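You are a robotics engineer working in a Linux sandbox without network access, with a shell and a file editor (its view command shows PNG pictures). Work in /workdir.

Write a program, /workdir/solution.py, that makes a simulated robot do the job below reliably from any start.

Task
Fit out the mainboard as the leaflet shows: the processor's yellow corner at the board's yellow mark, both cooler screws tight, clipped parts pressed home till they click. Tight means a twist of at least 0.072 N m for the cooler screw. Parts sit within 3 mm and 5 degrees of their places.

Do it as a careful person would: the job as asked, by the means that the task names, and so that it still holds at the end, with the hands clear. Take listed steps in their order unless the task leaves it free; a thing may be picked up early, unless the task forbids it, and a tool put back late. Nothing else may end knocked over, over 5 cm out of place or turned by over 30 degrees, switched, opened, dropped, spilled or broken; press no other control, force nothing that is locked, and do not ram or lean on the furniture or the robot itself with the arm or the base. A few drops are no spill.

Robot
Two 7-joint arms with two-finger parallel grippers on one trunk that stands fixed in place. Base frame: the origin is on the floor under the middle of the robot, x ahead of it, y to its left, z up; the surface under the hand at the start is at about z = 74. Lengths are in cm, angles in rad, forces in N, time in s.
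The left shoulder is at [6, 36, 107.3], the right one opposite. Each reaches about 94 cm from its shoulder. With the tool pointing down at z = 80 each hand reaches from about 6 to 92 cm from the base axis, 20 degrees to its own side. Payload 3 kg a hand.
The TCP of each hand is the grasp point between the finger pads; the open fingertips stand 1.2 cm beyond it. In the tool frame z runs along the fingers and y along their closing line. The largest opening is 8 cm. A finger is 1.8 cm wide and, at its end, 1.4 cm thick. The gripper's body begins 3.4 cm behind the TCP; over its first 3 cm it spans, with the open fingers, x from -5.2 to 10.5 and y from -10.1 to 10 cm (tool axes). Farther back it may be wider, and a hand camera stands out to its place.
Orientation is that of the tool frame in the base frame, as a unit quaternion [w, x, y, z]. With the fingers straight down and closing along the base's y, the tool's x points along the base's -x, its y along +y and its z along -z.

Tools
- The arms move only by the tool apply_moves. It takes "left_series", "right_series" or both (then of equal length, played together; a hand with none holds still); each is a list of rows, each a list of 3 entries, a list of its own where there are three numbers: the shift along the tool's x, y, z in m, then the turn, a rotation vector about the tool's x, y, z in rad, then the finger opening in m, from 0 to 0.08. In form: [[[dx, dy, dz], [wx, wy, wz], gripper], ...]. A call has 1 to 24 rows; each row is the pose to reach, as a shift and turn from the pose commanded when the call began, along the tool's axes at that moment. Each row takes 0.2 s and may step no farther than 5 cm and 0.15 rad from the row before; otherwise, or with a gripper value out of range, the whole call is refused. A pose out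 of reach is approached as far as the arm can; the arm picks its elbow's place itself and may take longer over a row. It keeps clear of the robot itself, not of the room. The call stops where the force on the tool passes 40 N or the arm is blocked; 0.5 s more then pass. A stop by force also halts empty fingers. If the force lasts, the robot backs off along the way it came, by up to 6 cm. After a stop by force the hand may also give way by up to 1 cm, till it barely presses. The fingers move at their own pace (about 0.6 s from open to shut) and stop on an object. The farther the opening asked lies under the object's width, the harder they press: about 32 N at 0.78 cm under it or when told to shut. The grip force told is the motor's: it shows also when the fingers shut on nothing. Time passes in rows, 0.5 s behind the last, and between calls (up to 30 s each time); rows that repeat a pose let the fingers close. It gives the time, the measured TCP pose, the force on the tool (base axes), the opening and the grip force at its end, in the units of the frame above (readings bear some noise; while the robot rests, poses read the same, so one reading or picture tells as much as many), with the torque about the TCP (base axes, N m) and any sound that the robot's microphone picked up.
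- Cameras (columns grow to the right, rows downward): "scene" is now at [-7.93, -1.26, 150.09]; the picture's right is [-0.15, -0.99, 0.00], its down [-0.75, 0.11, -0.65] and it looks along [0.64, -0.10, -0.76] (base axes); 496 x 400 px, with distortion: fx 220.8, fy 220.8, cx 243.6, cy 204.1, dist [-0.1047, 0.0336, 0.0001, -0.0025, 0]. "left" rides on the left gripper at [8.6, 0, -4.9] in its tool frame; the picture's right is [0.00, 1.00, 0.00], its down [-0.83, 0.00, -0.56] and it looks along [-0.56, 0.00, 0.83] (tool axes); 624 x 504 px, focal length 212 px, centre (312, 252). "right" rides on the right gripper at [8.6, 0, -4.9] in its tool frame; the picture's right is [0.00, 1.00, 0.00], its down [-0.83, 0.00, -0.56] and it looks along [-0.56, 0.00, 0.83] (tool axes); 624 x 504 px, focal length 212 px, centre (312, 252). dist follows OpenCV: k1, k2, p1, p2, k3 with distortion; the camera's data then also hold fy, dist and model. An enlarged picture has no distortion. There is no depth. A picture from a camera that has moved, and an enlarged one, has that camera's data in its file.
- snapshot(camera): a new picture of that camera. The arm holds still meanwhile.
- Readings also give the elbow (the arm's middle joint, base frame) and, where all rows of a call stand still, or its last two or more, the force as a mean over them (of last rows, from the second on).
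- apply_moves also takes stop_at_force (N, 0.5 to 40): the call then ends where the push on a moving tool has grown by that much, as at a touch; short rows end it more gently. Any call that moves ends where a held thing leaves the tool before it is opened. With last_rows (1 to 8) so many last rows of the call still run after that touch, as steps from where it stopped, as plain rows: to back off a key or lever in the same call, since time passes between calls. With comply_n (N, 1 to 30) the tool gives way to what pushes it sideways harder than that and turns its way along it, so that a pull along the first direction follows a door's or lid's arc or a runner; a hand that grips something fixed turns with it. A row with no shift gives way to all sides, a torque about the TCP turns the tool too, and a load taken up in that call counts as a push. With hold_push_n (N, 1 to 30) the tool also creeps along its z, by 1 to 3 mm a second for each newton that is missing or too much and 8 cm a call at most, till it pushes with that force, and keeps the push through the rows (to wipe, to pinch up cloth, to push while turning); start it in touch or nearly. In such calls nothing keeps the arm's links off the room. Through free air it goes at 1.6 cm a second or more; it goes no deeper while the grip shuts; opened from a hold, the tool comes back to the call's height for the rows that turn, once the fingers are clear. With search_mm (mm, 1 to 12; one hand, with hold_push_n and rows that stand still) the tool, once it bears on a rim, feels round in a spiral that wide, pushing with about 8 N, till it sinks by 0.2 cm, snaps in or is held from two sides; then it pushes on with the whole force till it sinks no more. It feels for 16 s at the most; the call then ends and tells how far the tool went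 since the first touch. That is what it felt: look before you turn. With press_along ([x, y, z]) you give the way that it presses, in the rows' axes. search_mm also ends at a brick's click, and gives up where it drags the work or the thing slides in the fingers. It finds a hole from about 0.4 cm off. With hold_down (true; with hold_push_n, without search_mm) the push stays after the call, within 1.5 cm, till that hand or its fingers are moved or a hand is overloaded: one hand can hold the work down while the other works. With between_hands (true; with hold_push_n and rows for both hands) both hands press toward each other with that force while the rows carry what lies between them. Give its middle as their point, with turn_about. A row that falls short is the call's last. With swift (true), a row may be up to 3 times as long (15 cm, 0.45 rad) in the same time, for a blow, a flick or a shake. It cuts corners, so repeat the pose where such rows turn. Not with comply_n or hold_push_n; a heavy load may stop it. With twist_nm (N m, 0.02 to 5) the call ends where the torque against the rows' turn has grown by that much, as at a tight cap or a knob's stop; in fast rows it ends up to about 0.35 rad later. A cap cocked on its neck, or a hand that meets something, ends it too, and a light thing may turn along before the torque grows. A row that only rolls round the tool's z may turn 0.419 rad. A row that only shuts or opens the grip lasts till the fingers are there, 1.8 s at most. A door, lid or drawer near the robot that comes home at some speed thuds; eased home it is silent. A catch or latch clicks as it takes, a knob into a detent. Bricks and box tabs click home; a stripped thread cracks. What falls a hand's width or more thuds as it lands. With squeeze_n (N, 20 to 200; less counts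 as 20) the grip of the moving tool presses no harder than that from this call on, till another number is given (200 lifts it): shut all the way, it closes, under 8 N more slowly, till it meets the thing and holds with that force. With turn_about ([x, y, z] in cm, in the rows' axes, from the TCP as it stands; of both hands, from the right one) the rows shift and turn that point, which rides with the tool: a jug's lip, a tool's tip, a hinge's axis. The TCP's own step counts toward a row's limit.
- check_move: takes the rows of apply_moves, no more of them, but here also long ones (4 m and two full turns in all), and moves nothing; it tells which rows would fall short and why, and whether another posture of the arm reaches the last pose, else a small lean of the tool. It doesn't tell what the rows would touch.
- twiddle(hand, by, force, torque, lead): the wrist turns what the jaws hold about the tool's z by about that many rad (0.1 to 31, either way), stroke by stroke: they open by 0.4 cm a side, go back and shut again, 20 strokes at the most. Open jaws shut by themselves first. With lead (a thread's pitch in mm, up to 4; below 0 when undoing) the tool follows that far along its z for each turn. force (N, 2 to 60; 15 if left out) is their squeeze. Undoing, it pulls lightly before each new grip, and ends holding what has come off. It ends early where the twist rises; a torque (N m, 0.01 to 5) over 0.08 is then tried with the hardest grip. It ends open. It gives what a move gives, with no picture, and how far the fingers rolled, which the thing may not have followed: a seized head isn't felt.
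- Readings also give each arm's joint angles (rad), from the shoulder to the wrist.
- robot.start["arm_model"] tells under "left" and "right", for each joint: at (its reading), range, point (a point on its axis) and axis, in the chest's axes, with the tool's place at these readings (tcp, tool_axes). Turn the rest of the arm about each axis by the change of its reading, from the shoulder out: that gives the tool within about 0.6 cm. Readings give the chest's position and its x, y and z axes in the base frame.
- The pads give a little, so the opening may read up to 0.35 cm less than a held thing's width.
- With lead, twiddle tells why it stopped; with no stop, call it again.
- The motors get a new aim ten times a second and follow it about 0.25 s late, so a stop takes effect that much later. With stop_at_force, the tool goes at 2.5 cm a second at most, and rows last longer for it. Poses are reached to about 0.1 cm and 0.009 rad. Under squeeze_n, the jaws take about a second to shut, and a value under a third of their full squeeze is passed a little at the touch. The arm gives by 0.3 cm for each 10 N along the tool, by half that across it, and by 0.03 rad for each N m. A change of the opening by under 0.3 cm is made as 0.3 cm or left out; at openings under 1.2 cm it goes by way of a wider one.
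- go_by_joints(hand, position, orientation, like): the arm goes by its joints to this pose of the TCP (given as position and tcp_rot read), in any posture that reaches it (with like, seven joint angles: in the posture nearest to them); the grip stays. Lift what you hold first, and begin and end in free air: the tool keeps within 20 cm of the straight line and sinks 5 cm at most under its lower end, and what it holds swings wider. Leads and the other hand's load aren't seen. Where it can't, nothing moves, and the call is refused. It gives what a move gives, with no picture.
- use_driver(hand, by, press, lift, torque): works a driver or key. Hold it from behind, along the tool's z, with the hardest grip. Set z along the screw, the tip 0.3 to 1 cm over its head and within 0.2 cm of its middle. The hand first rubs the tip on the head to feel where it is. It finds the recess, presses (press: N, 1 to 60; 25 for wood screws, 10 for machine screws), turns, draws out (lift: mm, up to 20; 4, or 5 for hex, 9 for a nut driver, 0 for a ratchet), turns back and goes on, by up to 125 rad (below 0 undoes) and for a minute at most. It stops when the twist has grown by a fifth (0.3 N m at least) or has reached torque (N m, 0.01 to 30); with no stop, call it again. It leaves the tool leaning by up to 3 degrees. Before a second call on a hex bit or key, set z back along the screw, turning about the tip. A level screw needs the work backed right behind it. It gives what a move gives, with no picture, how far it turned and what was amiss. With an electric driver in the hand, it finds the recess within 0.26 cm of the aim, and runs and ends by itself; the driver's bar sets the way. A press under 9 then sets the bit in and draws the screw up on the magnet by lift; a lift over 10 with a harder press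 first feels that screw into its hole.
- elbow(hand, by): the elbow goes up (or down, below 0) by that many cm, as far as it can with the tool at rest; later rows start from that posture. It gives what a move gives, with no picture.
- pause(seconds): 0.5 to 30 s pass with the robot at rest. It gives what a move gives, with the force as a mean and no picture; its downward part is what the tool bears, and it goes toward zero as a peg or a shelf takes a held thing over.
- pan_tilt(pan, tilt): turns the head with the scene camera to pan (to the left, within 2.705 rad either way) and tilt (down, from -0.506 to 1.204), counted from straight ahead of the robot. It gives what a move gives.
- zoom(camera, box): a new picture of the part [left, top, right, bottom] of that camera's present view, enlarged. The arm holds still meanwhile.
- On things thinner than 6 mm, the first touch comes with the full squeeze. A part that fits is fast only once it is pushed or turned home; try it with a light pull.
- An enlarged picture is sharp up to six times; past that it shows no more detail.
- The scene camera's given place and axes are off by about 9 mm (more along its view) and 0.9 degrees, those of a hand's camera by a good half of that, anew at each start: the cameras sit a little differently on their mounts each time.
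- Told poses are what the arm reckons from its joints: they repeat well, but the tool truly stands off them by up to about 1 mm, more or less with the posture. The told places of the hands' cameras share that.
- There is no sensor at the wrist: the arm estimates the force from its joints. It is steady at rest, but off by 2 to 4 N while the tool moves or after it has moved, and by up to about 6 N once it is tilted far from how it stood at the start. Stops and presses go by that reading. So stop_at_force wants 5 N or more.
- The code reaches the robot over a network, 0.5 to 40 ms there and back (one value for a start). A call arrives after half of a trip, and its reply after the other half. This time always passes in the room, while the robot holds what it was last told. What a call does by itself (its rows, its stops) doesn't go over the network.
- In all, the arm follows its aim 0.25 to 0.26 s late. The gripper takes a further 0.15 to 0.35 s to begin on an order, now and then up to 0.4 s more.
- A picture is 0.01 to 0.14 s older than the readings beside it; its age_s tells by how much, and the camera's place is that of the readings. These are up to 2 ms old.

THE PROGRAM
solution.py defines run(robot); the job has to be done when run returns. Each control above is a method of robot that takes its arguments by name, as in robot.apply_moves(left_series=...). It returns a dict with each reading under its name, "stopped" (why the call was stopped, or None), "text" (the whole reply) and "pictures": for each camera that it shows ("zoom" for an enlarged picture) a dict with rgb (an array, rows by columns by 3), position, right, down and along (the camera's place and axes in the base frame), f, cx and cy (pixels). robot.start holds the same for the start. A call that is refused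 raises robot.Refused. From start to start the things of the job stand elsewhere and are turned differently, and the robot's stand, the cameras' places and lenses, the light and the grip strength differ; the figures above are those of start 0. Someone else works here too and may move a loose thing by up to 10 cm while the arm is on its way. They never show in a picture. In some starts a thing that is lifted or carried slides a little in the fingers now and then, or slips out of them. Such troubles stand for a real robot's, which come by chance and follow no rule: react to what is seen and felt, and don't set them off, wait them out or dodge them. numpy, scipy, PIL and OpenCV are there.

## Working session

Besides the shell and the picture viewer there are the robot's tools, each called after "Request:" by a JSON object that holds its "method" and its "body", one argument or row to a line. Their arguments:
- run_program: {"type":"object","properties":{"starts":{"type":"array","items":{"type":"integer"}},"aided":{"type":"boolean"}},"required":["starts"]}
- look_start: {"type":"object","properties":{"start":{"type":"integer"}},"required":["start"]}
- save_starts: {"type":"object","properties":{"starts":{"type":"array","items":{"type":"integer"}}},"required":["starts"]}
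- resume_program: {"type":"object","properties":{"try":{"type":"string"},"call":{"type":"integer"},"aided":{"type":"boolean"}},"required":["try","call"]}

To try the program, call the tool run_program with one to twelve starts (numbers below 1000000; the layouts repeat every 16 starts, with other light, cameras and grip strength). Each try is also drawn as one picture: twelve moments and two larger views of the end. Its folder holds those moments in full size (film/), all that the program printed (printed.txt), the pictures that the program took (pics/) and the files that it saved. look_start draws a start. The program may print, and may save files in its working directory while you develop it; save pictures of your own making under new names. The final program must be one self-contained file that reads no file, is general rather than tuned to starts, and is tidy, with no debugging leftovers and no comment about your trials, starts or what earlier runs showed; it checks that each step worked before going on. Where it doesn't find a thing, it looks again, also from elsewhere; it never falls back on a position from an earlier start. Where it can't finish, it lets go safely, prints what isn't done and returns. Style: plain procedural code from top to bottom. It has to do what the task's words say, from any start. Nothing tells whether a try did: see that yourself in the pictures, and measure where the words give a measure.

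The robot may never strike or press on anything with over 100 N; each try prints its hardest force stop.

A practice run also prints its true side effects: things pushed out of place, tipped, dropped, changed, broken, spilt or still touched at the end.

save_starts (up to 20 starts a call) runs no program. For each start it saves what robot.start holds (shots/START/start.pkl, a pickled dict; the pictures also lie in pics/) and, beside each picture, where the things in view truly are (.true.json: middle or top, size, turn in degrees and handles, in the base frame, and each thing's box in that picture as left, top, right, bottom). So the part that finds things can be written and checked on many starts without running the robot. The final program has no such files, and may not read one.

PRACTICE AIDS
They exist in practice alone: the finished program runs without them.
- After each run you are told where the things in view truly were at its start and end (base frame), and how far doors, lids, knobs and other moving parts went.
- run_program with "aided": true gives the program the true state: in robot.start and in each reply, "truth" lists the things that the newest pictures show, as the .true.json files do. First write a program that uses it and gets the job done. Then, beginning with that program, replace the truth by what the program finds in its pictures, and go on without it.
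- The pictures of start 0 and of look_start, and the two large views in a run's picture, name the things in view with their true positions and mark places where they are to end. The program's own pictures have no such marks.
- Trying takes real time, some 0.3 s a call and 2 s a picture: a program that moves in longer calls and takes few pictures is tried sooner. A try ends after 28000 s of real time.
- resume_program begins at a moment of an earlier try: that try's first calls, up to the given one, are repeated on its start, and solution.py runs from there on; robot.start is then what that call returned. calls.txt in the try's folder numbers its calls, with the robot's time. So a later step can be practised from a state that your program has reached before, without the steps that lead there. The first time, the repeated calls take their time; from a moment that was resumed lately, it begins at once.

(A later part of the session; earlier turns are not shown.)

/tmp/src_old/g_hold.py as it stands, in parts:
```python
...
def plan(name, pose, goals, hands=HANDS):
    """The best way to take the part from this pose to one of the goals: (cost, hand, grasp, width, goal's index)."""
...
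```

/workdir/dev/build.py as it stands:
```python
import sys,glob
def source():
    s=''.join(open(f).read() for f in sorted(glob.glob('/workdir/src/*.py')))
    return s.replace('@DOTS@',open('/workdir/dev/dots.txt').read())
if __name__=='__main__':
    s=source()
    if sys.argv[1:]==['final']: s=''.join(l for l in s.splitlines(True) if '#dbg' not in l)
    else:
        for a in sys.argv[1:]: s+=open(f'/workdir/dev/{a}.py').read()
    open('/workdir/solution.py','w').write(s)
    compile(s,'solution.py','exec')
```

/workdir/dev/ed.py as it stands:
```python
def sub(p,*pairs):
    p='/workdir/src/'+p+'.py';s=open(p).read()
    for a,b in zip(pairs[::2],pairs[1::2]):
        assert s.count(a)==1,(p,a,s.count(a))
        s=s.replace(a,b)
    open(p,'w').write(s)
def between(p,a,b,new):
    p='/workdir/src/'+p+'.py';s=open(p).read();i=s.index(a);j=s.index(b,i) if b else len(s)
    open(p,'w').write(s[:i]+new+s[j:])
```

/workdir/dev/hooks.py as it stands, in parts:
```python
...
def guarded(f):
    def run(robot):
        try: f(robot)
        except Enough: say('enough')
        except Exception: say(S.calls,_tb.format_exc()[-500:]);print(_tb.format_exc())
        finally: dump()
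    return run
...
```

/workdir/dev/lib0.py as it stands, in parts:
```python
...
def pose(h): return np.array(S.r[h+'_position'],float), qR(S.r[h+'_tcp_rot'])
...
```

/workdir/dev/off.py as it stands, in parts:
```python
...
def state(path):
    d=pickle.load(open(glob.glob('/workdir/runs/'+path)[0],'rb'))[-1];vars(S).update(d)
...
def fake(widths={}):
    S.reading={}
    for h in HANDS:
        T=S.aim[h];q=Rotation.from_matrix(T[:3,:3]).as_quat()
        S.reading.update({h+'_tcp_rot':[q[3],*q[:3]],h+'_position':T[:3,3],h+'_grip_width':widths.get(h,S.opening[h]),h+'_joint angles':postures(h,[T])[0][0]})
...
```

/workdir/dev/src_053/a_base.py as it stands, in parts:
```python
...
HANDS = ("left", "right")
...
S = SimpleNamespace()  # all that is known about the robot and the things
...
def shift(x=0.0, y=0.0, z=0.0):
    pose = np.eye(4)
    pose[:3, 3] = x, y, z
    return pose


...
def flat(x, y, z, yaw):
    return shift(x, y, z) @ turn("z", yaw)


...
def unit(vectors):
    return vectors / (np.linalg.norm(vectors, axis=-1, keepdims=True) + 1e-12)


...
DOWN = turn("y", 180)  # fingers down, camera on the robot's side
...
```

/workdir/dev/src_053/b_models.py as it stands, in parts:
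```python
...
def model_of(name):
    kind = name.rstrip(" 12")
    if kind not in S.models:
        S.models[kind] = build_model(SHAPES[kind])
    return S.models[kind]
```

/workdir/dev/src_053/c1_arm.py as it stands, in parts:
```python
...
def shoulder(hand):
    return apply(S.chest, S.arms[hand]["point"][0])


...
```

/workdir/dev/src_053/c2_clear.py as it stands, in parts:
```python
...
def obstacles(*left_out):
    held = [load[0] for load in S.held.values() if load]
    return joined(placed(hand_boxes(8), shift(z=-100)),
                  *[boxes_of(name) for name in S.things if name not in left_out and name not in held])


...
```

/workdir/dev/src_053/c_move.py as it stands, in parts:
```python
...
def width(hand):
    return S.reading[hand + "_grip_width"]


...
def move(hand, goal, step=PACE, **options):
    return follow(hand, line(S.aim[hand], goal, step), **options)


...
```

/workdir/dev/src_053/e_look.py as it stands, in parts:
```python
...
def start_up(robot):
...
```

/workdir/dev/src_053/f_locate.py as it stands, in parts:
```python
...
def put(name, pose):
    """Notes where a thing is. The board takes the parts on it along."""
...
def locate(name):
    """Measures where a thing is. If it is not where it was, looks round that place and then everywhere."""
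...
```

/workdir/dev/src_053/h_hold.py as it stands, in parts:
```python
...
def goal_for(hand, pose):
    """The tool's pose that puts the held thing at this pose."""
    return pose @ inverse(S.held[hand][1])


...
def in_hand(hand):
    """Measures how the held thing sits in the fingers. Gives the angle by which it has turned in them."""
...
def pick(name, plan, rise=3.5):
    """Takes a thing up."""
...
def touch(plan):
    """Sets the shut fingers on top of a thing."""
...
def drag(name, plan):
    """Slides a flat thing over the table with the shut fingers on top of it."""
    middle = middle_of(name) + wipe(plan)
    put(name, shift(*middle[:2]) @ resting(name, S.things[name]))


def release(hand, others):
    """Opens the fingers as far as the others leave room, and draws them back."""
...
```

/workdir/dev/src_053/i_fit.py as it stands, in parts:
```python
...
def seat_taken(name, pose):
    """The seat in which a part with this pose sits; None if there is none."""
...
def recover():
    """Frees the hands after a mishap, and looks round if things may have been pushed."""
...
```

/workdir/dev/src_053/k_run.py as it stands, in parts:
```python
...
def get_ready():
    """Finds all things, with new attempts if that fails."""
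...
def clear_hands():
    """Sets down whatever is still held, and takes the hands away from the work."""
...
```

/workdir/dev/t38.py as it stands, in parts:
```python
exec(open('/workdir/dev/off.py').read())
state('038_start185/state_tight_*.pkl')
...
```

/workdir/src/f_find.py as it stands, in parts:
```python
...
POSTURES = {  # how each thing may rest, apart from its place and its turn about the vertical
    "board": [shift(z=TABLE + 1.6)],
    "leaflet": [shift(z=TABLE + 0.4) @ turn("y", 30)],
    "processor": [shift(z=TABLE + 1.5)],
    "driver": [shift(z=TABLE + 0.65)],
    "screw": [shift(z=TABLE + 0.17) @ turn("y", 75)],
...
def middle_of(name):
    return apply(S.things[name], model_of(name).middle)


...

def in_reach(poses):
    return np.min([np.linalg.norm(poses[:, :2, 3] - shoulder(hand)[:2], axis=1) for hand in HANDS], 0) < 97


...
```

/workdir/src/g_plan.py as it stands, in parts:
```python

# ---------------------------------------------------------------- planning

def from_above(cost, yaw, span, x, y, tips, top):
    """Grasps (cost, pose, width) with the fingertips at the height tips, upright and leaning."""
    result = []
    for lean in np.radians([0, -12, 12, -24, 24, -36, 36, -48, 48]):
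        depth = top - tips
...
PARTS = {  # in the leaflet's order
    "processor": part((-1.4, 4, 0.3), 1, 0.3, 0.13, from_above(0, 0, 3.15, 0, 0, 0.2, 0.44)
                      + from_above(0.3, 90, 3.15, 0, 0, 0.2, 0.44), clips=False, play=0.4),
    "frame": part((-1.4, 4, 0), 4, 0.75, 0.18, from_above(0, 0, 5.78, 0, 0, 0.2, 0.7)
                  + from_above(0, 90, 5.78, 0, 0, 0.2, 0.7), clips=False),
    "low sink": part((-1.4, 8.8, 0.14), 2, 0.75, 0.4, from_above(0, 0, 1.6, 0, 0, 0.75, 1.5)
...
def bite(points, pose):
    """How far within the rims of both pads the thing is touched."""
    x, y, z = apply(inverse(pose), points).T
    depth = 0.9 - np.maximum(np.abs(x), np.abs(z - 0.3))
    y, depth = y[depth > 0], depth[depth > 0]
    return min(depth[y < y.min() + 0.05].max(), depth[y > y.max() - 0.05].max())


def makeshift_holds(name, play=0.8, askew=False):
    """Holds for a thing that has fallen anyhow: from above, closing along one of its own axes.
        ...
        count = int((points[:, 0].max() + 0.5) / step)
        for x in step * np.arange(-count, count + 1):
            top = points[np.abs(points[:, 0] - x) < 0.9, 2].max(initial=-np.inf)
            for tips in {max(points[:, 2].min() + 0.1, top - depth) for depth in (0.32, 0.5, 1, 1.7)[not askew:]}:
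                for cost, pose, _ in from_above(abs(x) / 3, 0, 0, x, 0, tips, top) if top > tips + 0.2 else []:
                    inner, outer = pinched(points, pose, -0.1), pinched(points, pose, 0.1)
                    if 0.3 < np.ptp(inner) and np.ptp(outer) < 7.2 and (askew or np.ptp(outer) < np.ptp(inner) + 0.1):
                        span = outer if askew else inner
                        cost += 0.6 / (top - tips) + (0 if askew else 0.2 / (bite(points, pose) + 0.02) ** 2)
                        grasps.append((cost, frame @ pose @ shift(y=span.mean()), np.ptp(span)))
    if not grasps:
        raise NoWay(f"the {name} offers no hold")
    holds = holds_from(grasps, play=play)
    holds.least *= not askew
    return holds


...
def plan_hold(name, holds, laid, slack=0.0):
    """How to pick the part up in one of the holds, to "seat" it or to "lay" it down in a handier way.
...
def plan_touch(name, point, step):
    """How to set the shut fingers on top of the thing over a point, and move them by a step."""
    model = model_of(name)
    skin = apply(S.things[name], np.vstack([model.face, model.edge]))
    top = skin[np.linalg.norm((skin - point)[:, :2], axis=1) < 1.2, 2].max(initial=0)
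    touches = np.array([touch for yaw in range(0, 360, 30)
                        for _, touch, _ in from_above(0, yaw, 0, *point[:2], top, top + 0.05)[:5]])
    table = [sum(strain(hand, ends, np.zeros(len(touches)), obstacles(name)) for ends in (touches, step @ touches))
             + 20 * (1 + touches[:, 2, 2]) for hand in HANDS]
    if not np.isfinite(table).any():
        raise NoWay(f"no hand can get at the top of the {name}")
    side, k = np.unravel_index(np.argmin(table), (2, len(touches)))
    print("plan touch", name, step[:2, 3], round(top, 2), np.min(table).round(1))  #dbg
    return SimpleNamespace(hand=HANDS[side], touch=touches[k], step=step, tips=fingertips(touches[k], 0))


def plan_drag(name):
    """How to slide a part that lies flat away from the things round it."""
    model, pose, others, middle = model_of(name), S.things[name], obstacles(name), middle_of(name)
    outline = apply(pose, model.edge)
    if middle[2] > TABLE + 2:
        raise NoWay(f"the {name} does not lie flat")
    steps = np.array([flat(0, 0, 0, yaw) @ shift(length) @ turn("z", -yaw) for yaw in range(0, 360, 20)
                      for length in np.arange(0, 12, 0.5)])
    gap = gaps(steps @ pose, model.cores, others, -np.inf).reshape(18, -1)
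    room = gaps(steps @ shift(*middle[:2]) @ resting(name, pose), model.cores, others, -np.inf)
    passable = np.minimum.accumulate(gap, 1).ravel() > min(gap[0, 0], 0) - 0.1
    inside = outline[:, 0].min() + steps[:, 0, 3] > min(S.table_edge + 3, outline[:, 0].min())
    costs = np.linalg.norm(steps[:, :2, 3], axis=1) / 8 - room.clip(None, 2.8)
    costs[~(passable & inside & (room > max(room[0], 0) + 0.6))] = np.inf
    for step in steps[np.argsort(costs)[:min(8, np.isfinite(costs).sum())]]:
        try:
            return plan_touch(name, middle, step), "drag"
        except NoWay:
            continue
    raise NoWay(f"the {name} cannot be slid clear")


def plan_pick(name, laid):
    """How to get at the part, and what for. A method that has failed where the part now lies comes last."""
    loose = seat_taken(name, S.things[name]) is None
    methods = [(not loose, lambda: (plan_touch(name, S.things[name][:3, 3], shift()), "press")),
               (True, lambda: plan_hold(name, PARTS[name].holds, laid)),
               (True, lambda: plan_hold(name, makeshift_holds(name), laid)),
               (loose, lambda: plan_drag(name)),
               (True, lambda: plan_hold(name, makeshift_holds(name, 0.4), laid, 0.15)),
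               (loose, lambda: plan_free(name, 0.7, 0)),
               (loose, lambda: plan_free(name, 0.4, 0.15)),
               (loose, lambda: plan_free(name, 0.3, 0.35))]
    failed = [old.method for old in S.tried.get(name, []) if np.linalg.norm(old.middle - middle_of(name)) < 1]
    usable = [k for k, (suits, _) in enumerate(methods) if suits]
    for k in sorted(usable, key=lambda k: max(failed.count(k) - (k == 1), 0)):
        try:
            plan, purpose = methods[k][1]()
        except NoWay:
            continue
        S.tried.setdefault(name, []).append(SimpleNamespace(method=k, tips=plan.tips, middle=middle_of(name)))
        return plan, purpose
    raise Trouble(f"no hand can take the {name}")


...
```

```bash
cd /workdir; python3 - <<'EOF'
exec(open('dev/ed.py').read())
sub('f_find','''def in_reach(poses):
    return np.min([np.linalg.norm(poses[:, :2, 3] - shoulder(hand)[:2], axis=1) for hand in HANDS], 0) < 97
''','''def remoteness(points):
    """How far out from the nearer shoulder each point is."""
    return np.min([np.linalg.norm((points - shoulder(hand))[:, :2], axis=1) for hand in HANDS], 0)


def in_reach(poses):
    return remoteness(poses[:, :3, 3]) < 97
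''')
sub('g_plan','top, top + 0.05)[:5]])','top, top + 0.05)[:7]])')
sub('g_plan','"""How to slide a part that lies flat away from the things round it."""','"""How to slide a part that lies flat away from the things round it, or, by its near rim, closer by."""')
sub('g_plan','''    costs = np.linalg.norm(steps[:, :2, 3], axis=1) / 8 - room.clip(None, 2.8)
    costs[~(passable & inside & (room > max(room[0], 0) + 0.6))] = np.inf
    for step in steps[np.argsort(costs)[:min(8, np.isfinite(costs).sum())]]:
        try:
            return plan_touch(name, middle, step), "drag"
''','''    far = np.maximum(remoteness(middle + steps[:, :3, 3]) - 78, 0)
    better = (room > max(room[0], 0) + 0.6) | (room > 0.6) & (far < far[0] - 3)
    costs = np.linalg.norm(steps[:, :2, 3], axis=1) / 8 - room.clip(None, 2.8) + far / 2
    costs[~(passable & inside & better)] = np.inf
    rim = outline[np.where(outline[:, 2] > middle[2], remoteness(outline), np.inf).argmin()]
    point = rim + 0.7 * unit((middle - rim) * [1, 1, 0]) if far[0] > 3 else middle
    for step in steps[np.argsort(costs)[:min(8, np.isfinite(costs).sum())]]:
        try:
            return plan_touch(name, point, step), "drag"
''')
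sub('g_plan','np.linalg.norm(old.middle - middle_of(name)) < 1]','np.linalg.norm(old.middle - middle_of(name)) < 1.5]')
EOF
cat > dev/t39.py <<'EOF'
# offline: plans for far parts
exec(open('/workdir/dev/off.py').read())
import builtins
state('038_start185/state_stock_*.pkl')
S.aim=S.aim;fake()
keepers={k:S.things[k] for k in ('board','leaflet','stand','holder')}
rng=np.random.default_rng(int(sys.argv[1]))
print=lambda *a,**k:None
for name in sys.argv[2:]:
    for d in (82,85,87,89,91,93):
        out=[]
        for k in range(4):
            a=np.radians(rng.uniform(-3,15));S.things=dict(keepers);S.things[name]=flat(6+d*np.cos(a),36+d*np.sin(a),74,rng.uniform(0,360));S.tried={}
            if name=='screw 1': put(name,S.things[name]@shift(z=-74)@POSTURES['screw'][0])
            try:
                p,purpose=plan_pick(name,False);m=S.tried[name][-1].method
                if purpose=='drag': out.append('drag%.0f'%np.linalg.norm(p.step[:2,3]))
                else:
                    mm=model_of(name);out.append('m%d %s l%.0f b%.2f'%(m,purpose,np.degrees(np.arccos(-(p.pose@p.hold.reach)[2,2])),bite(np.vstack([mm.face,mm.edge]),p.hold.grasp)))
            except Trouble: out.append('NONE')
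        builtins.print(name,d,out,flush=True)
EOF
nproc; (python3 dev/t39.py 0 fan cooler > /tmp/f1 2>&1 & python3 dev/t39.py 1 frame "low sink" > /tmp/f2 2>&1 & python3 dev/t39.py 2 "tall sink" "drive sink" > /tmp/f3 2>&1 & python3 dev/t39.py 3 "chipset sink" "screw 1" > /tmp/f4 2>&1 & wait); cat /tmp/f1 /tmp/f2 /tmp/f3 /tmp/f4
```

```text
2
Still running in the background as job /tmp/bash_jobs.1000/ddf36b553839 (pid 29183).
```

```bash
cat /tmp/bash_jobs.1000/ddf36b553839/stdout /tmp/bash_jobs.1000/ddf36b553839/stderr
```

```text
2
fan 82 ['m1 seat l12 b0.74', 'm1 seat l12 b0.74', 'm1 seat l12 b0.74', 'm1 seat l12 b0.74']
fan 85 ['m1 seat l24 b0.82', 'm1 seat l24 b0.82', 'm1 seat l24 b0.82', 'm1 seat l24 b0.82']
fan 87 ['m1 seat l36 b0.88', 'm1 lay l48 b0.84', 'm1 lay l48 b0.84', 'm1 lay l48 b0.84']
fan 89 ['m2 lay l48 b0.68', 'm2 seat l24 b0.60', 'm2 lay l48 b0.43', 'm2 lay l48 b0.43']
fan 91 ['m2 lay l36 b0.51', 'm2 lay l36 b0.51', 'drag12', 'm2 lay l48 b0.43']
fan 93 ['NONE', 'm5 free l48 b0.01', 'm5 free l48 b0.04', 'm5 free l36 b0.03']
cooler 82 ['m1 seat l24 b0.78', 'm1 seat l12 b0.83', 'm1 seat l12 b0.82', 'm1 seat l12 b0.82']
cooler 85 ['m1 seat l24 b0.78', 'm1 seat l24 b0.78', 'm1 seat l24 b0.78', 'm1 seat l36 b0.76']
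cooler 87 ['m1 lay l48 b0.88', 'm1 lay l48 b0.76', 'm1 seat l36 b0.76', 'm1 lay l48 b0.76']
cooler 89 ['m2 seat l24 b0.63', 'm2 lay l36 b0.61', 'm2 seat l24 b0.63', 'm2 lay l24 b0.31']
cooler 91 ['m2 lay l24 b0.31', 'm2 lay l36 b0.58', 'm2 lay l36 b0.58', 'm2 lay l48 b0.60']
cooler 93 ['m5 free l48 b0.03', 'm2 lay l48 b0.25', 'm5 free l36 b0.03', 'm5 free l36 b0.04']
frame 82 ['m1 seat l12 b0.41', 'm1 seat l12 b0.41', 'm1 seat l12 b0.41', 'm1 seat l12 b0.41']
frame 85 ['m1 seat l24 b0.37', 'm1 seat l24 b0.37', 'm1 seat l24 b0.37', 'm1 lay l24 b0.37']
frame 87 ['m1 lay l48 b0.34', 'm1 seat l36 b0.35', 'm1 seat l36 b0.35', 'm1 lay l48 b0.34']
frame 89 ['m2 lay l48 b0.42', 'm1 lay l48 b0.34', 'm2 lay l24 b0.28', 'm2 lay l48 b0.42']
frame 91 ['m2 lay l36 b0.20', 'drag12', 'm2 lay l48 b0.12', 'm2 lay l36 b0.20']
frame 93 ['NONE', 'NONE', 'NONE', 'NONE']
low sink 82 ['m1 lay l24 b0.46', 'm1 lay l12 b0.59', 'm1 lay l12 b0.59', 'm1 lay l12 b0.53']
low sink 85 ['m1 lay l24 b0.53', 'm1 lay l24 b0.46', 'm1 lay l24 b0.46', 'm1 lay l24 b0.53']
low sink 87 ['m1 lay l36 b0.47', 'm1 lay l48 b0.48', 'm1 lay l48 b0.42', 'm1 lay l36 b0.45']
low sink 89 ['m2 lay l48 b0.36', 'm1 lay l48 b0.42', 'm2 lay l36 b0.35', 'drag11']
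low sink 91 ['NONE', 'm5 free l48 b0.05', 'm2 lay l36 b0.35', 'm5 free l48 b0.00']
low sink 93 ['NONE', 'NONE', 'NONE', 'NONE']
tall sink 82 ['m1 lay l12 b0.86', 'm1 seat l12 b0.80', 'm1 lay l12 b0.86', 'm1 seat l12 b0.80']
tall sink 85 ['m1 lay l24 b0.88', 'm1 seat l36 b0.79', 'm1 lay l24 b0.88', 'm1 seat l36 b0.79']
tall sink 87 ['m1 lay l48 b0.83', 'm1 lay l48 b0.83', 'm1 seat l36 b0.79', 'm1 lay l36 b0.82']
tall sink 89 ['m2 lay l48 b0.68', 'm2 lay l48 b0.85', 'drag11', 'drag11']
tall sink 91 ['m2 lay l48 b0.34', 'm5 free l36 b0.05', 'm5 free l48 b0.01', 'm5 free l36 b0.02']
tall sink 93 ['NONE', 'NONE', 'NONE', 'NONE']
drive sink 82 ['m1 seat l12 b0.21', 'm1 seat l12 b0.21', 'm1 lay l12 b0.45', 'm1 seat l12 b0.21']
drive sink 85 ['m1 lay l24 b0.41', 'm1 lay l24 b0.41', 'm1 lay l24 b0.41', 'm1 seat l24 b0.18']
drive sink 87 ['drag9', 'm1 lay l48 b0.18', 'm1 lay l48 b0.18', 'm1 lay l48 b0.18']
drive sink 89 ['m1 lay l48 b0.18', 'm2 lay l24 b0.57', 'm2 lay l48 b0.34', 'm1 lay l48 b0.18']
drive sink 91 ['m5 free l48 b0.05', 'NONE', 'm5 free l48 b0.05', 'm5 free l48 b0.01']
drive sink 93 ['NONE', 'NONE', 'NONE', 'NONE']
chipset sink 82 ['m1 lay l12 b0.62', 'm1 seat l12 b0.43', 'm1 seat l12 b0.43', 'm1 seat l12 b0.43']
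chipset sink 85 ['m1 seat l24 b0.37', 'm1 seat l24 b0.37', 'm1 seat l24 b0.37', 'm1 seat l24 b0.37']
chipset sink 87 ['m1 lay l48 b0.52', 'm1 lay l36 b0.53', 'm1 seat l36 b0.34', 'm1 lay l36 b0.53']
chipset sink 89 ['m1 lay l48 b0.35', 'm1 lay l48 b0.52', 'm2 lay l48 b0.26', 'm2 lay l36 b0.43']
chipset sink 91 ['m5 free l36 b0.01', 'm5 free l36 b0.03', 'm5 free l48 b0.04', 'm5 free l36 b0.02']
chipset sink 93 ['NONE', 'NONE', 'NONE', 'NONE']
screw 1 82 ['m1 seat l24 b0.42', 'm1 lay l24 b0.43', 'drag4', 'drag4']
screw 1 85 ['m1 seat l24 b0.42', 'drag8', 'drag7', 'm1 seat l24 b0.42']
screw 1 87 ['drag10', 'drag10', 'm1 seat l48 b0.38', 'm1 lay l48 b0.42']
screw 1 89 ['m5 free l36 b0.14', 'drag10', 'm5 free l48 b0.02', 'm5 free l48 b0.03']
screw 1 91 ['NONE', 'NONE', 'NONE', 'm5 free l48 b0.04']
screw 1 93 ['NONE', 'NONE', 'NONE', 'NONE']
```

```bash
cd /workdir; cat > dev/e22.py <<'EOF'

# far parts: several picks (put back each time), then the drag
def _true(n):
    return [(t['centre'],t['yaw'],t['tilt']) for t in getattr(S,'truth',[]) if t['name']==_TN[n]]
def _run(robot):
    start_up(robot);get_ready()
    for name in list(PARTS)[1:7]+['fan']:
        d=remoteness(middle_of(name)[None])[0]
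        if d<81: continue
        say(name,round(d,1))
        for k in range(4 if d>85.5 else 0):
            try:
                locate(name);plan,purpose=plan_pick(name,False)
                if purpose=='drag': break
                S.tried[name][-1].method=-1
                pick(name,plan);t=in_hand(plan.hand);say(' pick',six(plan.hold.reach@DOWN),purpose,width(plan.hand),'turned %.1f'%t)
                move(plan.hand,goal_for(plan.hand,S.origin),0.3,stop_at_force=6);release(plan.hand,obstacles())
            except Trouble as t: say(' trouble',t,six(plan.hold.reach@DOWN));recover()
        try:
            locate(name);a=_true(name);plan,_=plan_drag(name);drag(name,plan);b=middle_of(name);locate(name)
            say(' drag',a,plan.step[:2,3],'lean %.0f'%np.degrees(np.arccos(-plan.touch[2,2])),'->',_true(name),'belief',b.round(1),S.calls)
        except Trouble as t: say(' trouble',t)
    clear_hands()
run=guarded(_run)
EOF
python3 dev/build.py hooks e22
```

```text
(no output)
```

Request:
{"method": "run_program", "body": {
  "starts": [329,185,187,191],
  "aided": true
}}

```text
start 329: the program ran to its end; ended at 282 s after 161 calls; force stops 0; side effects: none; picture: runs/056_start329/film.png
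truly, at the start (base frame, cm): bare mainboard middle [73.0, -0.8, 76.1], turned -90.0 degrees; processor middle [61.5, 27.1, 75.7], turned -78.0 degrees; socket frame middle [55.8, -11.0, 74.4], turned -61.0 degrees; processor cooler middle [81.9, 39.5, 75.8], turned -87.0 degrees; tall regulator heat sink middle [57.2, 16.8, 75.1], turned -136.0 degrees; low regulator heat sink middle [78.2, 51.8, 74.7], turned 176.0 degrees; chipset heat sink middle [64.9, 42.5, 74.6], turned 45.0 degrees; drive heat sink middle [56.6, 8.6, 74.5], turned 132.0 degrees; cooler fan middle [93.0, 36.7, 74.7], turned -149.0 degrees; memory stick middle [63.3, -25.9, 76.3], turned 166.0 degrees; memory stick middle [67.6, -27.0, 76.3], turned 166.0 degrees; video card middle [75.6, -38.8, 75.7], turned 152.0 degrees; network card middle [73.2, -29.0, 77.6], turned -104.0 degrees; processor rest middle [61.5, 27.1, 74.7], turned -78.0 degrees; screw block middle [70.3, 19.5, 74.7], turned 0.0 degrees; card holder middle [73.2, -29.4, 75.4], turned -104.0 degrees
truly, at the end (base frame, cm): bare mainboard middle [73.0, -0.8, 76.1], turned -90.0 degrees; processor middle [61.5, 27.1, 75.7], turned -78.0 degrees; socket frame middle [55.8, -11.0, 74.4], turned -61.0 degrees; processor cooler middle [81.9, 39.5, 75.8], turned -87.0 degrees; tall regulator heat sink middle [57.2, 16.8, 75.1], turned -136.0 degrees; low regulator heat sink middle [78.2, 51.8, 74.7], turned 176.0 degrees; chipset heat sink middle [64.9, 42.5, 74.6], turned 45.0 degrees; drive heat sink middle [56.6, 8.6, 74.5], turned 132.0 degrees; cooler fan middle [90.4, 34.6, 74.7], turned -109.0 degrees; memory stick middle [63.3, -25.9, 76.3], turned 166.0 degrees; memory stick middle [67.6, -27.0, 76.3], turned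 166.0 degrees; video card middle [75.6, -38.8, 75.7], turned 152.0 degrees; network card middle [73.2, -29.0, 77.6], turned -104.0 degrees; processor rest middle [61.5, 27.1, 74.7], turned -78.0 degrees
truly, parts that move: way bar (green end pushed in: it drives in; red: o slides from -5 (shut) to 5 (open) mm: 5 at the start, 5 to 5 on the way, 5 at the end
fan 86.9
 trouble the fingers did not get hold of the fan [0.00 3.11 2.47 | -18.8 -18.8 -88.6]
 pick [0.07 0.00 1.72 | 0.0 48.0 0.0] seat 5.94 turned 0.2
 pick [0.07 0.00 1.72 | 0.0 48.0 0.0] seat 5.94 turned 0.2
 pick [0.07 0.00 1.72 | 0.0 48.0 0.0] seat 5.94 turned 0.2
 drag [([94.5, 38.0, 74.7], -109.0, 0)] [-4.213 -3.535] lean 24 -> [([90.4, 34.6, 74.7], -109.0, 0)] belief [90.4 34.6 74.8] 158

start 185: the program ran to its end; ended at 280 s after 158 calls; force stops 0; side effects: none; picture: runs/056_start185/film.png
truly, at the start (base frame, cm): bare mainboard middle [73.0, -0.8, 76.1], turned -90.0 degrees; processor middle [61.5, 27.1, 75.7], turned -78.0 degrees; socket frame middle [55.8, -11.0, 74.4], turned -61.0 degrees; processor cooler middle [81.9, 39.5, 75.8], turned -87.0 degrees; tall regulator heat sink middle [57.2, 16.8, 75.1], turned -136.0 degrees; low regulator heat sink middle [78.2, 51.8, 74.7], turned 176.0 degrees; chipset heat sink middle [64.9, 42.5, 74.6], turned 45.0 degrees; drive heat sink middle [56.6, 8.6, 74.5], turned 132.0 degrees; cooler fan middle [93.0, 36.7, 74.7], turned -149.0 degrees; memory stick middle [63.3, -25.9, 76.3], turned 166.0 degrees; memory stick middle [67.6, -27.0, 76.3], turned 166.0 degrees; video card middle [75.6, -38.8, 75.7], turned 152.0 degrees; network card middle [73.2, -29.0, 77.6], turned -104.0 degrees; processor rest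 middle [61.5, 27.1, 74.7], turned -78.0 degrees; screw block middle [70.3, 19.5, 74.7], turned 0.0 degrees; card holder middle [73.2, -29.4, 75.4], turned -104.0 degrees
truly, at the end (base frame, cm): bare mainboard middle [73.0, -0.8, 76.1], turned -90.0 degrees; processor middle [61.5, 27.1, 75.7], turned -78.0 degrees; socket frame middle [55.8, -11.0, 74.4], turned -61.0 degrees; processor cooler middle [81.9, 39.5, 75.8], turned -87.0 degrees; tall regulator heat sink middle [57.2, 16.8, 75.1], turned -136.0 degrees; low regulator heat sink middle [78.2, 51.8, 74.7], turned 176.0 degrees; chipset heat sink middle [64.9, 42.5, 74.6], turned 45.0 degrees; drive heat sink middle [56.6, 8.6, 74.5], turned 132.0 degrees; cooler fan middle [88.0, 30.0, 74.7], turned -149.0 degrees; memory stick middle [63.3, -25.9, 76.3], turned 166.0 degrees; memory stick middle [67.6, -27.0, 76.3], turned 166.0 degrees; video card middle [75.6, -38.8, 75.7], turned 152.0 degrees; network card middle [73.2, -29.0, 77.6], turned -104.0 degrees; processor rest middle [61.5, 27.1, 74.7], turned -78.0 degrees
truly, parts that move: way bar (green end pushed in: it drives in; red: o slides from -5 (shut) to 5 (open) mm: 5 at the start, 5 to 5 on the way, 5 at the end
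fan 86.9
 trouble the fingers did not get hold of the fan [3.11 -0.00 2.47 | -37.4 0.0 -176.1]
 pick [2.14 -0.00 1.97 | -37.4 0.0 -176.1] seat 5.94 turned 0.2
 pick [1.04 -0.00 1.97 | -37.1 0.0 -176.1] seat 5.91 turned 0.5
 pick [3.24 -0.00 1.97 | 0.0 24.1 0.0] seat 5.89 turned 0.4
 drag [([92.5, 37.9, 74.7], -149.0, 0)] [-4.5   -7.794] lean 12 -> [([88.0, 30.0, 74.7], -149.0, 0)] belief [88.1 30.  74.8] 156

start 187: the program ran to its end; ended at 156 s after 79 calls; force stops 0; side effects: none; picture: runs/056_start187/film.png
truly, at the start (base frame, cm): bare mainboard middle [67.1, -3.1, 76.1], turned -175.0 degrees; processor middle [57.5, 15.6, 75.7], turned -57.0 degrees; socket frame middle [78.8, 27.7, 74.4], turned -153.0 degrees; processor cooler middle [90.8, 27.3, 75.8], turned -155.0 degrees; tall regulator heat sink middle [54.3, 25.6, 75.1], turned 36.0 degrees; low regulator heat sink middle [85.7, 35.8, 74.7], turned 162.0 degrees; chipset heat sink middle [55.8, 39.1, 74.6], turned -66.0 degrees; drive heat sink middle [69.9, 39.9, 74.5], turned 55.0 degrees; cooler screw middle [64.6, 21.4, 74.4], turned 4.0 degrees; cooler fan middle [83.9, 44.3, 74.7], turned 100.0 degrees; memory stick middle [61.5, -30.6, 76.3], turned 177.0 degrees; memory stick middle [65.9, -30.8, 76.3], turned 177.0 degrees; video card middle [72.4, -18.9, 75.1], turned 1.0 degrees; network card middle [71.8, -31.7, 77.6], turned -93.0 degrees; processor rest middle [57.5, 15.6, 74.7], turned -57.0 degrees; card holder middle [71.8, -32.2, 75.4], turned -93.0 degrees
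truly, at the end (base frame, cm): bare mainboard middle [67.1, -3.1, 76.1], turned -175.0 degrees; processor middle [57.5, 15.6, 75.7], turned -57.0 degrees; socket frame middle [78.8, 27.7, 74.4], turned -153.0 degrees; processor cooler middle [84.2, 21.8, 75.8], turned -155.0 degrees; tall regulator heat sink middle [54.3, 25.6, 75.1], turned 36.0 degrees; low regulator heat sink middle [85.7, 35.8, 74.7], turned 162.0 degrees; chipset heat sink middle [55.8, 39.1, 74.6], turned -66.0 degrees; drive heat sink middle [69.9, 39.9, 74.5], turned 55.0 degrees; cooler screw middle [78.7, 15.4, 74.4], turned -128.0 degrees; cooler fan middle [83.9, 44.3, 74.7], turned 100.0 degrees; memory stick middle [61.5, -30.6, 76.3], turned 177.0 degrees; memory stick middle [65.9, -30.8, 76.3], turned 177.0 degrees; video card middle [72.4, -18.9, 75.1], turned 1.0 degrees; network card middle [71.8, -31.7, 77.6], turned -93.0 degrees; card holder middle [71.8, -32.2, 75.4], turned -93.0 degrees
cooler 85.3
 drag [([90.8, 27.3, 75.8], -155.0, 0)] [-6.511 -5.464] lean 12 -> [([84.2, 21.8, 75.8], -155.0, 0)] belief [84.6 21.9 75.8] 77

start 191: the program ran to its end; ended at 199 s after 97 calls; force stops 0; side effects: none; picture: runs/056_start191/film.png
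truly, at the start (base frame, cm): bare mainboard middle [56.7, -15.0, 76.1], turned 85.0 degrees; processor middle [54.2, 3.8, 75.7], turned -90.0 degrees; socket frame middle [86.3, 20.8, 74.4], turned -78.0 degrees; processor cooler middle [78.8, 5.3, 75.8], turned 65.0 degrees; tall regulator heat sink middle [59.6, 29.3, 75.1], turned -49.0 degrees; low regulator heat sink middle [54.0, 19.5, 74.7], turned -112.0 degrees; chipset heat sink middle [69.1, 36.2, 74.6], turned -23.0 degrees; drive heat sink middle [60.6, 12.9, 74.5], turned 68.0 degrees; cooler screw middle [70.7, 13.9, 74.4], turned -138.0 degrees; cooler screw middle [71.5, -2.9, 74.4], turned 176.0 degrees; cooler fan middle [77.4, 22.4, 74.7], turned 174.0 degrees; memory stick middle [57.3, -42.8, 76.3], turned -179.0 degrees; memory stick middle [61.7, -42.7, 76.3], turned -179.0 degrees; video card middle [78.8, -19.9, 75.1], turned 109.0 degrees; network card middle [67.7, -43.1, 77.6], turned -89.0 degrees; processor rest middle [54.2, 3.8, 74.7], turned -90.0 degrees
truly, at the end (base frame, cm): bare mainboard middle [56.7, -15.0, 76.1], turned 85.0 degrees; processor middle [54.2, 3.8, 75.7], turned -90.0 degrees; socket frame middle [84.5, 31.1, 74.4], turned -78.0 degrees; processor cooler middle [78.8, 5.3, 75.8], turned 65.0 degrees; tall regulator heat sink middle [59.6, 29.3, 75.1], turned -49.0 degrees; low regulator heat sink middle [54.0, 19.5, 74.7], turned -112.0 degrees; chipset heat sink middle [69.1, 36.2, 74.6], turned -23.0 degrees; drive heat sink middle [60.6, 12.9, 74.5], turned 68.0 degrees; cooler screw middle [70.7, 13.9, 74.4], turned -138.0 degrees; cooler screw middle [71.5, -2.9, 74.4], turned 176.0 degrees; cooler fan middle [77.4, 22.4, 74.7], turned 174.0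 degrees; memory stick middle [57.3, -42.8, 76.3], turned -179.0 degrees; memory stick middle [61.7, -42.7, 76.3], turned -179.0 degrees; video card middle [78.8, -19.9, 75.1], turned 109.0 degrees; network card middle [67.7, -43.1, 77.6], turned -89.0 degrees; card holder middle [67.7, -43.6, 75.4], turned -89.0 degrees
frame 81.8
 drag [([86.3, 20.8, 74.4], -78.0, 0)] [-1.823 10.34 ] lean 0 -> [([84.5, 31.1, 74.4], -78.0, 0)] belief [84.7 30.9 74.4] 95
```

```bash
cd /workdir; python3 - <<'EOF'
exec(open('dev/ed.py').read())
sub('g_plan','0.2 / (bite(points, pose) + 0.02) ** 2','0.2 / max(bite(points, pose), 0.15) ** 2')
sub('g_plan','''    loose = seat_taken(name, S.things[name]) is None
''','''    loose, far = seat_taken(name, S.things[name]) is None, remoteness(middle_of(name)[None])[0] > EASY_REACH + 3
''')
sub('g_plan','''               (True, lambda: plan_hold(name, makeshift_holds(name), laid)),
               (loose, lambda: plan_drag(name)),
''','''               (loose and far, lambda: plan_drag(name)),
               (True, lambda: plan_hold(name, makeshift_holds(name), laid)),
               (loose and not far, lambda: plan_drag(name)),
''')
sub('g_plan','steps[:, :3, 3]) - 78, 0)','steps[:, :3, 3]) - EASY_REACH, 0)')
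sub('g_plan','''# ---------------------------------------------------------------- planning

''','''# ---------------------------------------------------------------- planning

EASY_REACH = 78  # from a shoulder, with the fingers nearly upright


''')
EOF
python3 dev/build.py final; python3 dev/lint.py; cat src/j_screws.py; sed -n 135,260p src/c_move.py
```

```text
undefined set()
unused {'run', '__firstlineno__', '__doc__', '__qualname__', '__static_attributes__', '__module__'}
S ['aim', 'arms', 'balance', 'before', 'chest', 'doubt', 'held', 'idle', 'in_stand', 'lost', 'models', 'mount', 'opening', 'origin', 'plain', 'random', 'reading', 'rejected', 'resting', 'robot', 'seats', 'sounds', 'table_edge', 'things', 'tight', 'tried']
long []


# ---------------------------------------------------------------- the screws

def sight_tip(hand):
    """Measures where the held driver's tip is; the driver may have tipped in the fingers."""
    view = photograph(hand, apply(held_pose(hand), [0, 0, 6]), 4)
    check_holds()
    starts = [view.tool @ turn("y", pitch) @ S.held[hand][1] for pitch in (0, -1.3, 1.3, -2.6, 2.6, -4, 4)]
    spread = np.array([0.1, 0.1, 0.05, 0.01, 0.02, 0.01])
    fits = [refine("driver", [view], start, start, spread, view.tool, reach=0.3) for start in starts]
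    found, match = max(fits, key=lambda found: found[1] + 0.1 * (found is fits[0]))
    keep("tip", view, pose=found, name="driver")  #dbg
    print("tip", six(inverse(held_pose(hand)) @ found), [round(f[1], 2) for f in fits])  #dbg
    if match > 0.4:
        S.held[hand] = "driver", inverse(view.tool) @ found


def draw_out(hand, weight):
    """Takes the push and the twist off the bit, which else sticks in the screw's head."""
    move(hand, raised(S.aim[hand], 0.5))
    for _ in range(3):
        tip = shift(*held_pose(hand)[:3, 3])
        move(hand, tip @ turn("z", 1.5) @ inverse(tip) @ S.aim[hand])
        move(hand, raised(S.aim[hand], 0.3))
        print("draw", brief(S.reading, {hand + "_series": 0}))  #dbg
        if S.reading[hand + "_force"][2] > weight - 4.5:
            break
    move(hand, raised(S.aim[hand], 2), 0.5)


def tighten(hand, name):
    """Drives a screw in till it has sunk and the driver's clutch clicks."""
    heads = PARTS[name].seats @ shift(z=1.35)
    head = heads[strain_at(hand, S.things["board"] @ heads, 0).argmin()]
    bring_over(hand, head, 4)
    for aside in 0.15 * ROUND_ABOUT[:6]:
        sight_tip(hand)
        settle(hand, over_seat(hand, head @ shift(*aside), 0.5), 0.06)
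        checkpoint("drive")  #dbg
        S.sounds, lowest, weight = "", np.inf, S.reading[hand + "_force"][2]
        for _ in range(6):
            push_down(hand, 12, 12)
            height = off_seat(hand, head)[2, 3]
            print("drive", six(off_seat(hand, head)), brief(S.reading, {hand + "_series": 0}))  #dbg
            if "click" in S.sounds or height > lowest - 0.03 or height < -1.3:
                break
            lowest = height
        if "click" in S.sounds and height < -0.38:
            S.tight.append(name)
        draw_out(hand, weight)
        if name in S.tight:
            return
        sight_board(hand, head[:3, 3])
    del S.seats[name]
    raise Trouble(f"the {name} does not get tight")


def return_driver(hand):
    """Puts the driver back into its stand, turned as it stood if that can be done."""
    yaws = np.arange(-180, 180, 10)
    for attempt in range(4):
        place = driver_places(yaws)[(strain_at(hand, driver_places(yaws), 0.6) + np.abs(yaws)).argmin()]
        travel(hand, goal_for(hand, raised(place, 8)))
        view = photograph(hand, middle_of("stand"), 14)
        keep("stand", view, pose=S.things["stand"])  #dbg
        if renew("stand", [view]):
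            continue
        sight_tip(hand)
        settle(hand, goal_for(hand, raised(place, 6.9)), 0.08)
        move(hand, goal_for(hand, raised(place, -0.2)), 0.5, stop_at_force=7)
        if attempt and held_pose(hand)[2, 3] > place[2, 3] + 1.5:
            push_down(hand, 9, 4, search_mm=8)
            move(hand, raised(tool(hand), place[2, 3] - 0.2 - held_pose(hand)[2, 3]), 0.5, stop_at_force=7)
        print("driver back", six(inverse(place) @ held_pose(hand)))  #dbg
        if held_pose(hand)[2, 3] < place[2, 3] + 1.5:
            release(hand, obstacles())
            return put("driver", place)
        move(hand, raised(tool(hand), 1.5), 0.7)
    raise Trouble("the driver does not go back into its stand")


def driver_stands():
    return "driver" in S.things and S.things["driver"][2, 2] > 0.99 and S.things["driver"][2, 3] < TABLE + 2.2


def tighten_screws():
    """Fetches the electric driver, tightens both screws and puts it back, with new attempts after a mishap."""
    for _ in range(6):
        try:
            recover()
            for name in SCREWS:
                install(name)
            if len(S.tight) == 2 and driver_stands():
                return
            locate("driver")
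            if driver_stands():
                S.in_stand = inverse(S.things["stand"]) @ S.things["driver"]
            plan = plan_driver()
            pick("driver", plan, rise=8)
            for name in SCREWS:
                if name not in S.tight:
                    tighten(plan.hand, name)
            return return_driver(plan.hand)
        except Trouble as trouble:
            print("Trying again:", trouble)
            trouble_seen(trouble)  #dbg
    raise Trouble("the work with the driver could not be finished")
    """Ways that rise from the start, cross over and sink to the goal, the lowest first; then the straight ones."""
    base = max(start[2, 3], goal[2, 3])
    leaning = max(start[2, 2], goal[2, 2]) > -0.94
    heights = [base + rise for rise in (0, 3, 7, 12, 19, 28) if base + rise < 116]
    if np.linalg.norm((goal - start)[:2, 3]) > 10:
        heights.sort(key=lambda height: height < TABLE + 8)  # something may lie there that has not been seen
    for height in heights:
        for upright in (False, True)[:1 + leaning]:
            first, last = lifted(hand, start, height, upright), lifted(hand, goal, height, upright)
            for extra in (0, 360, -360):
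                way = (sweep(start, first, 0) if height > start[2, 3] else []) + sweep(first, last, extra)
                yield way + (sweep(last, goal, 0, 2) if height > goal[2, 3] else [])
    for extra in (0, 360, -360):
        yield sweep(start, goal, extra)


def detours(hand, start, goal):
    """Ways by random places near both ends, between which the joints turn evenly; the shortest first."""
    stops, random = [], np.random.default_rng(0)
    for wide in np.linspace(2, 15, 250):
        ends = [raised(end, random.choice([0, 3, 7])) @ shift(z=-random.choice([0, 0, 5])) for end in (start, goal)]
        stops += [ends[0]] + [shift(*random.normal(size=2) * wide, abs(random.normal()) * wide)
                              @ lifted(hand, end, end[2, 3] + random.uniform(0, 10), random.random() < 0.7)
                              for end in ends] + [ends[1]]
    angles, room = (values.reshape(250, 4, -1) for values in postures(hand, stops))
    turning = np.abs(np.diff(angles, axis=1)).sum(2)
    for k in np.argsort(turning.sum(1)):
        if room[k].min() > -0.02 and room[k, 1:3].min() > 0.1:
            steps = np.vstack([np.linspace(*angles[k, leg:leg + 2], 2 + int(turning[k, leg] / 0.15))[1:]
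                               for leg in range(3)])
            poses = [start, stops[4 * k], *forward(hand, steps[:-1])[0], stops[4 * k + 3], goal]
            yield [pose for a, b in zip(poses, poses[1:]) for pose in line(a, b)]


def route(hand, start, goal, others):
    """A way to the goal that the arm can go and that keeps clear; None if there is none."""
    own = carried(hand)
    ends = gaps([start, goal], own, others)
    for way in chain(plain_ways(hand, start, goal), detours(hand, start, goal)):
        fine = np.array([p for a, b in zip([start] + way, way) for p in line(a, b, 1.5, 4)])
        leeway = [end + 0.3 * np.linalg.norm(fine[:, :2, 3] - pose[:2, 3], axis=1) - 0.15
                  for end, pose in zip(ends, (start, goal))]
        if (gaps(fine, own, others) < np.minimum(np.min(leeway, 0), 1.5)).any():
            continue
        angles, room = postures(hand, [start] + way)
        angles[0, 6] = joints(hand)[6] if abs(angles[0, 6] - joints(hand)[6]) > 3 else angles[0, 6]
        if (room[2:] > -0.02).all() and np.abs(np.diff(angles[:, 6])).max() < 2.5 \
                and (arm_gaps(hand, angles) > 0).all():
            return way
    return None


def all_but(hand):
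    """The boxes of all that this hand could run into."""
    other = other_hand(hand)
    return joined(obstacles(), placed(carried(other), tool(other)))


def unwind(hand):
    """Brings the arm back to its elbow-up posture, with the tool where it is."""
    (best,), (room,) = postures(hand, [tool(hand)])
    now, aim = joints(hand), S.aim[hand]
    best[6] += 2 * np.pi * np.round((now[6] - best[6]) / (2 * np.pi))
    if np.abs(best - now).max() < 0.45 or room < -0.1:
        return
    way = forward(hand, np.linspace(now, best, 15))[0]
    if min(best[1], now[1]) > 0.3:
        call("elbow", hand=hand, by=30)
    elif gaps(way, carried(hand), all_but(hand)).min() > 1.5:
        x, y, z, w = Rotation.from_matrix(aim[:3, :3]).as_quat()
        try:
            call("go_by_joints", hand=hand, position=aim[:3, 3].tolist(), orientation=[w, x, y, z], like=best.tolist())
        except NoWay:
            return
    print("unwind", hand, now.round(2), best.round(2), joints(hand).round(2), six(inverse(aim) @ tool(hand)))  #dbg
    review_aim(hand, 0)


def travel(hand, goal, alone=True):
    """Takes the hand to the goal round all that is in the way; alone, the other hand is parked first."""
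    if alone:
        park(other_hand(hand))
    for _ in range(3):
        way = route(hand, S.aim[hand], goal, all_but(hand))
        if way is None:
            S.noway = hand, goal, joints(hand), {h: width(h) for h in HANDS}  #dbg
            checkpoint("noway")  #dbg
            raise NoWay(f"the {hand} hand has no clear way")
        for piece in np.array_split(way, -(-len(way) // 14)):
            unwind(hand)
            if "force" in (follow(hand, piece)["stopped"] or ""):
                S.doubt = True
                raise Trouble(f"the {hand} hand has met something")
            if apart(tool(hand), piece[-1])[0] > 1.5:
                break
        distance, angle = apart(tool(hand), goal)
        if distance < 0.5 and angle < 1.5:
            return
        print("TRAVEL short", distance, angle, S.reading["stopped"], joints(hand))  #dbg
    raise NoWay(f"the {hand} hand does not get there")


def settle(hand, goal, tolerance=0.05):
    """Moves to a goal nearby and corrects what is left; the height matters less."""
    for _ in range(4):
        miss = (tool(hand) - goal)[:3, 3] * [1, 1, 0.6]
        if np.linalg.norm(miss) < tolerance and apart(tool(hand), goal)[1] < 9 * tolerance:
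            break
        if move(hand, goal, 2.0)["stopped"]:
            break
        rest()
    if apart(tool(hand), goal)[0] > 0.6:
        raise Trouble(f"the {hand} hand is held up")


def set_fingers(hand, opening, **options):
    S.opening[hand] = float(np.clip(opening, 0, 8))
    return stay(hand, **options)


def park(hand):
    goal = shift(48, 52 * side_of(hand), 106) @ DOWN
    if apart(tool(hand), goal)[0] > 3:
        travel(hand, goal, alone=False)
```

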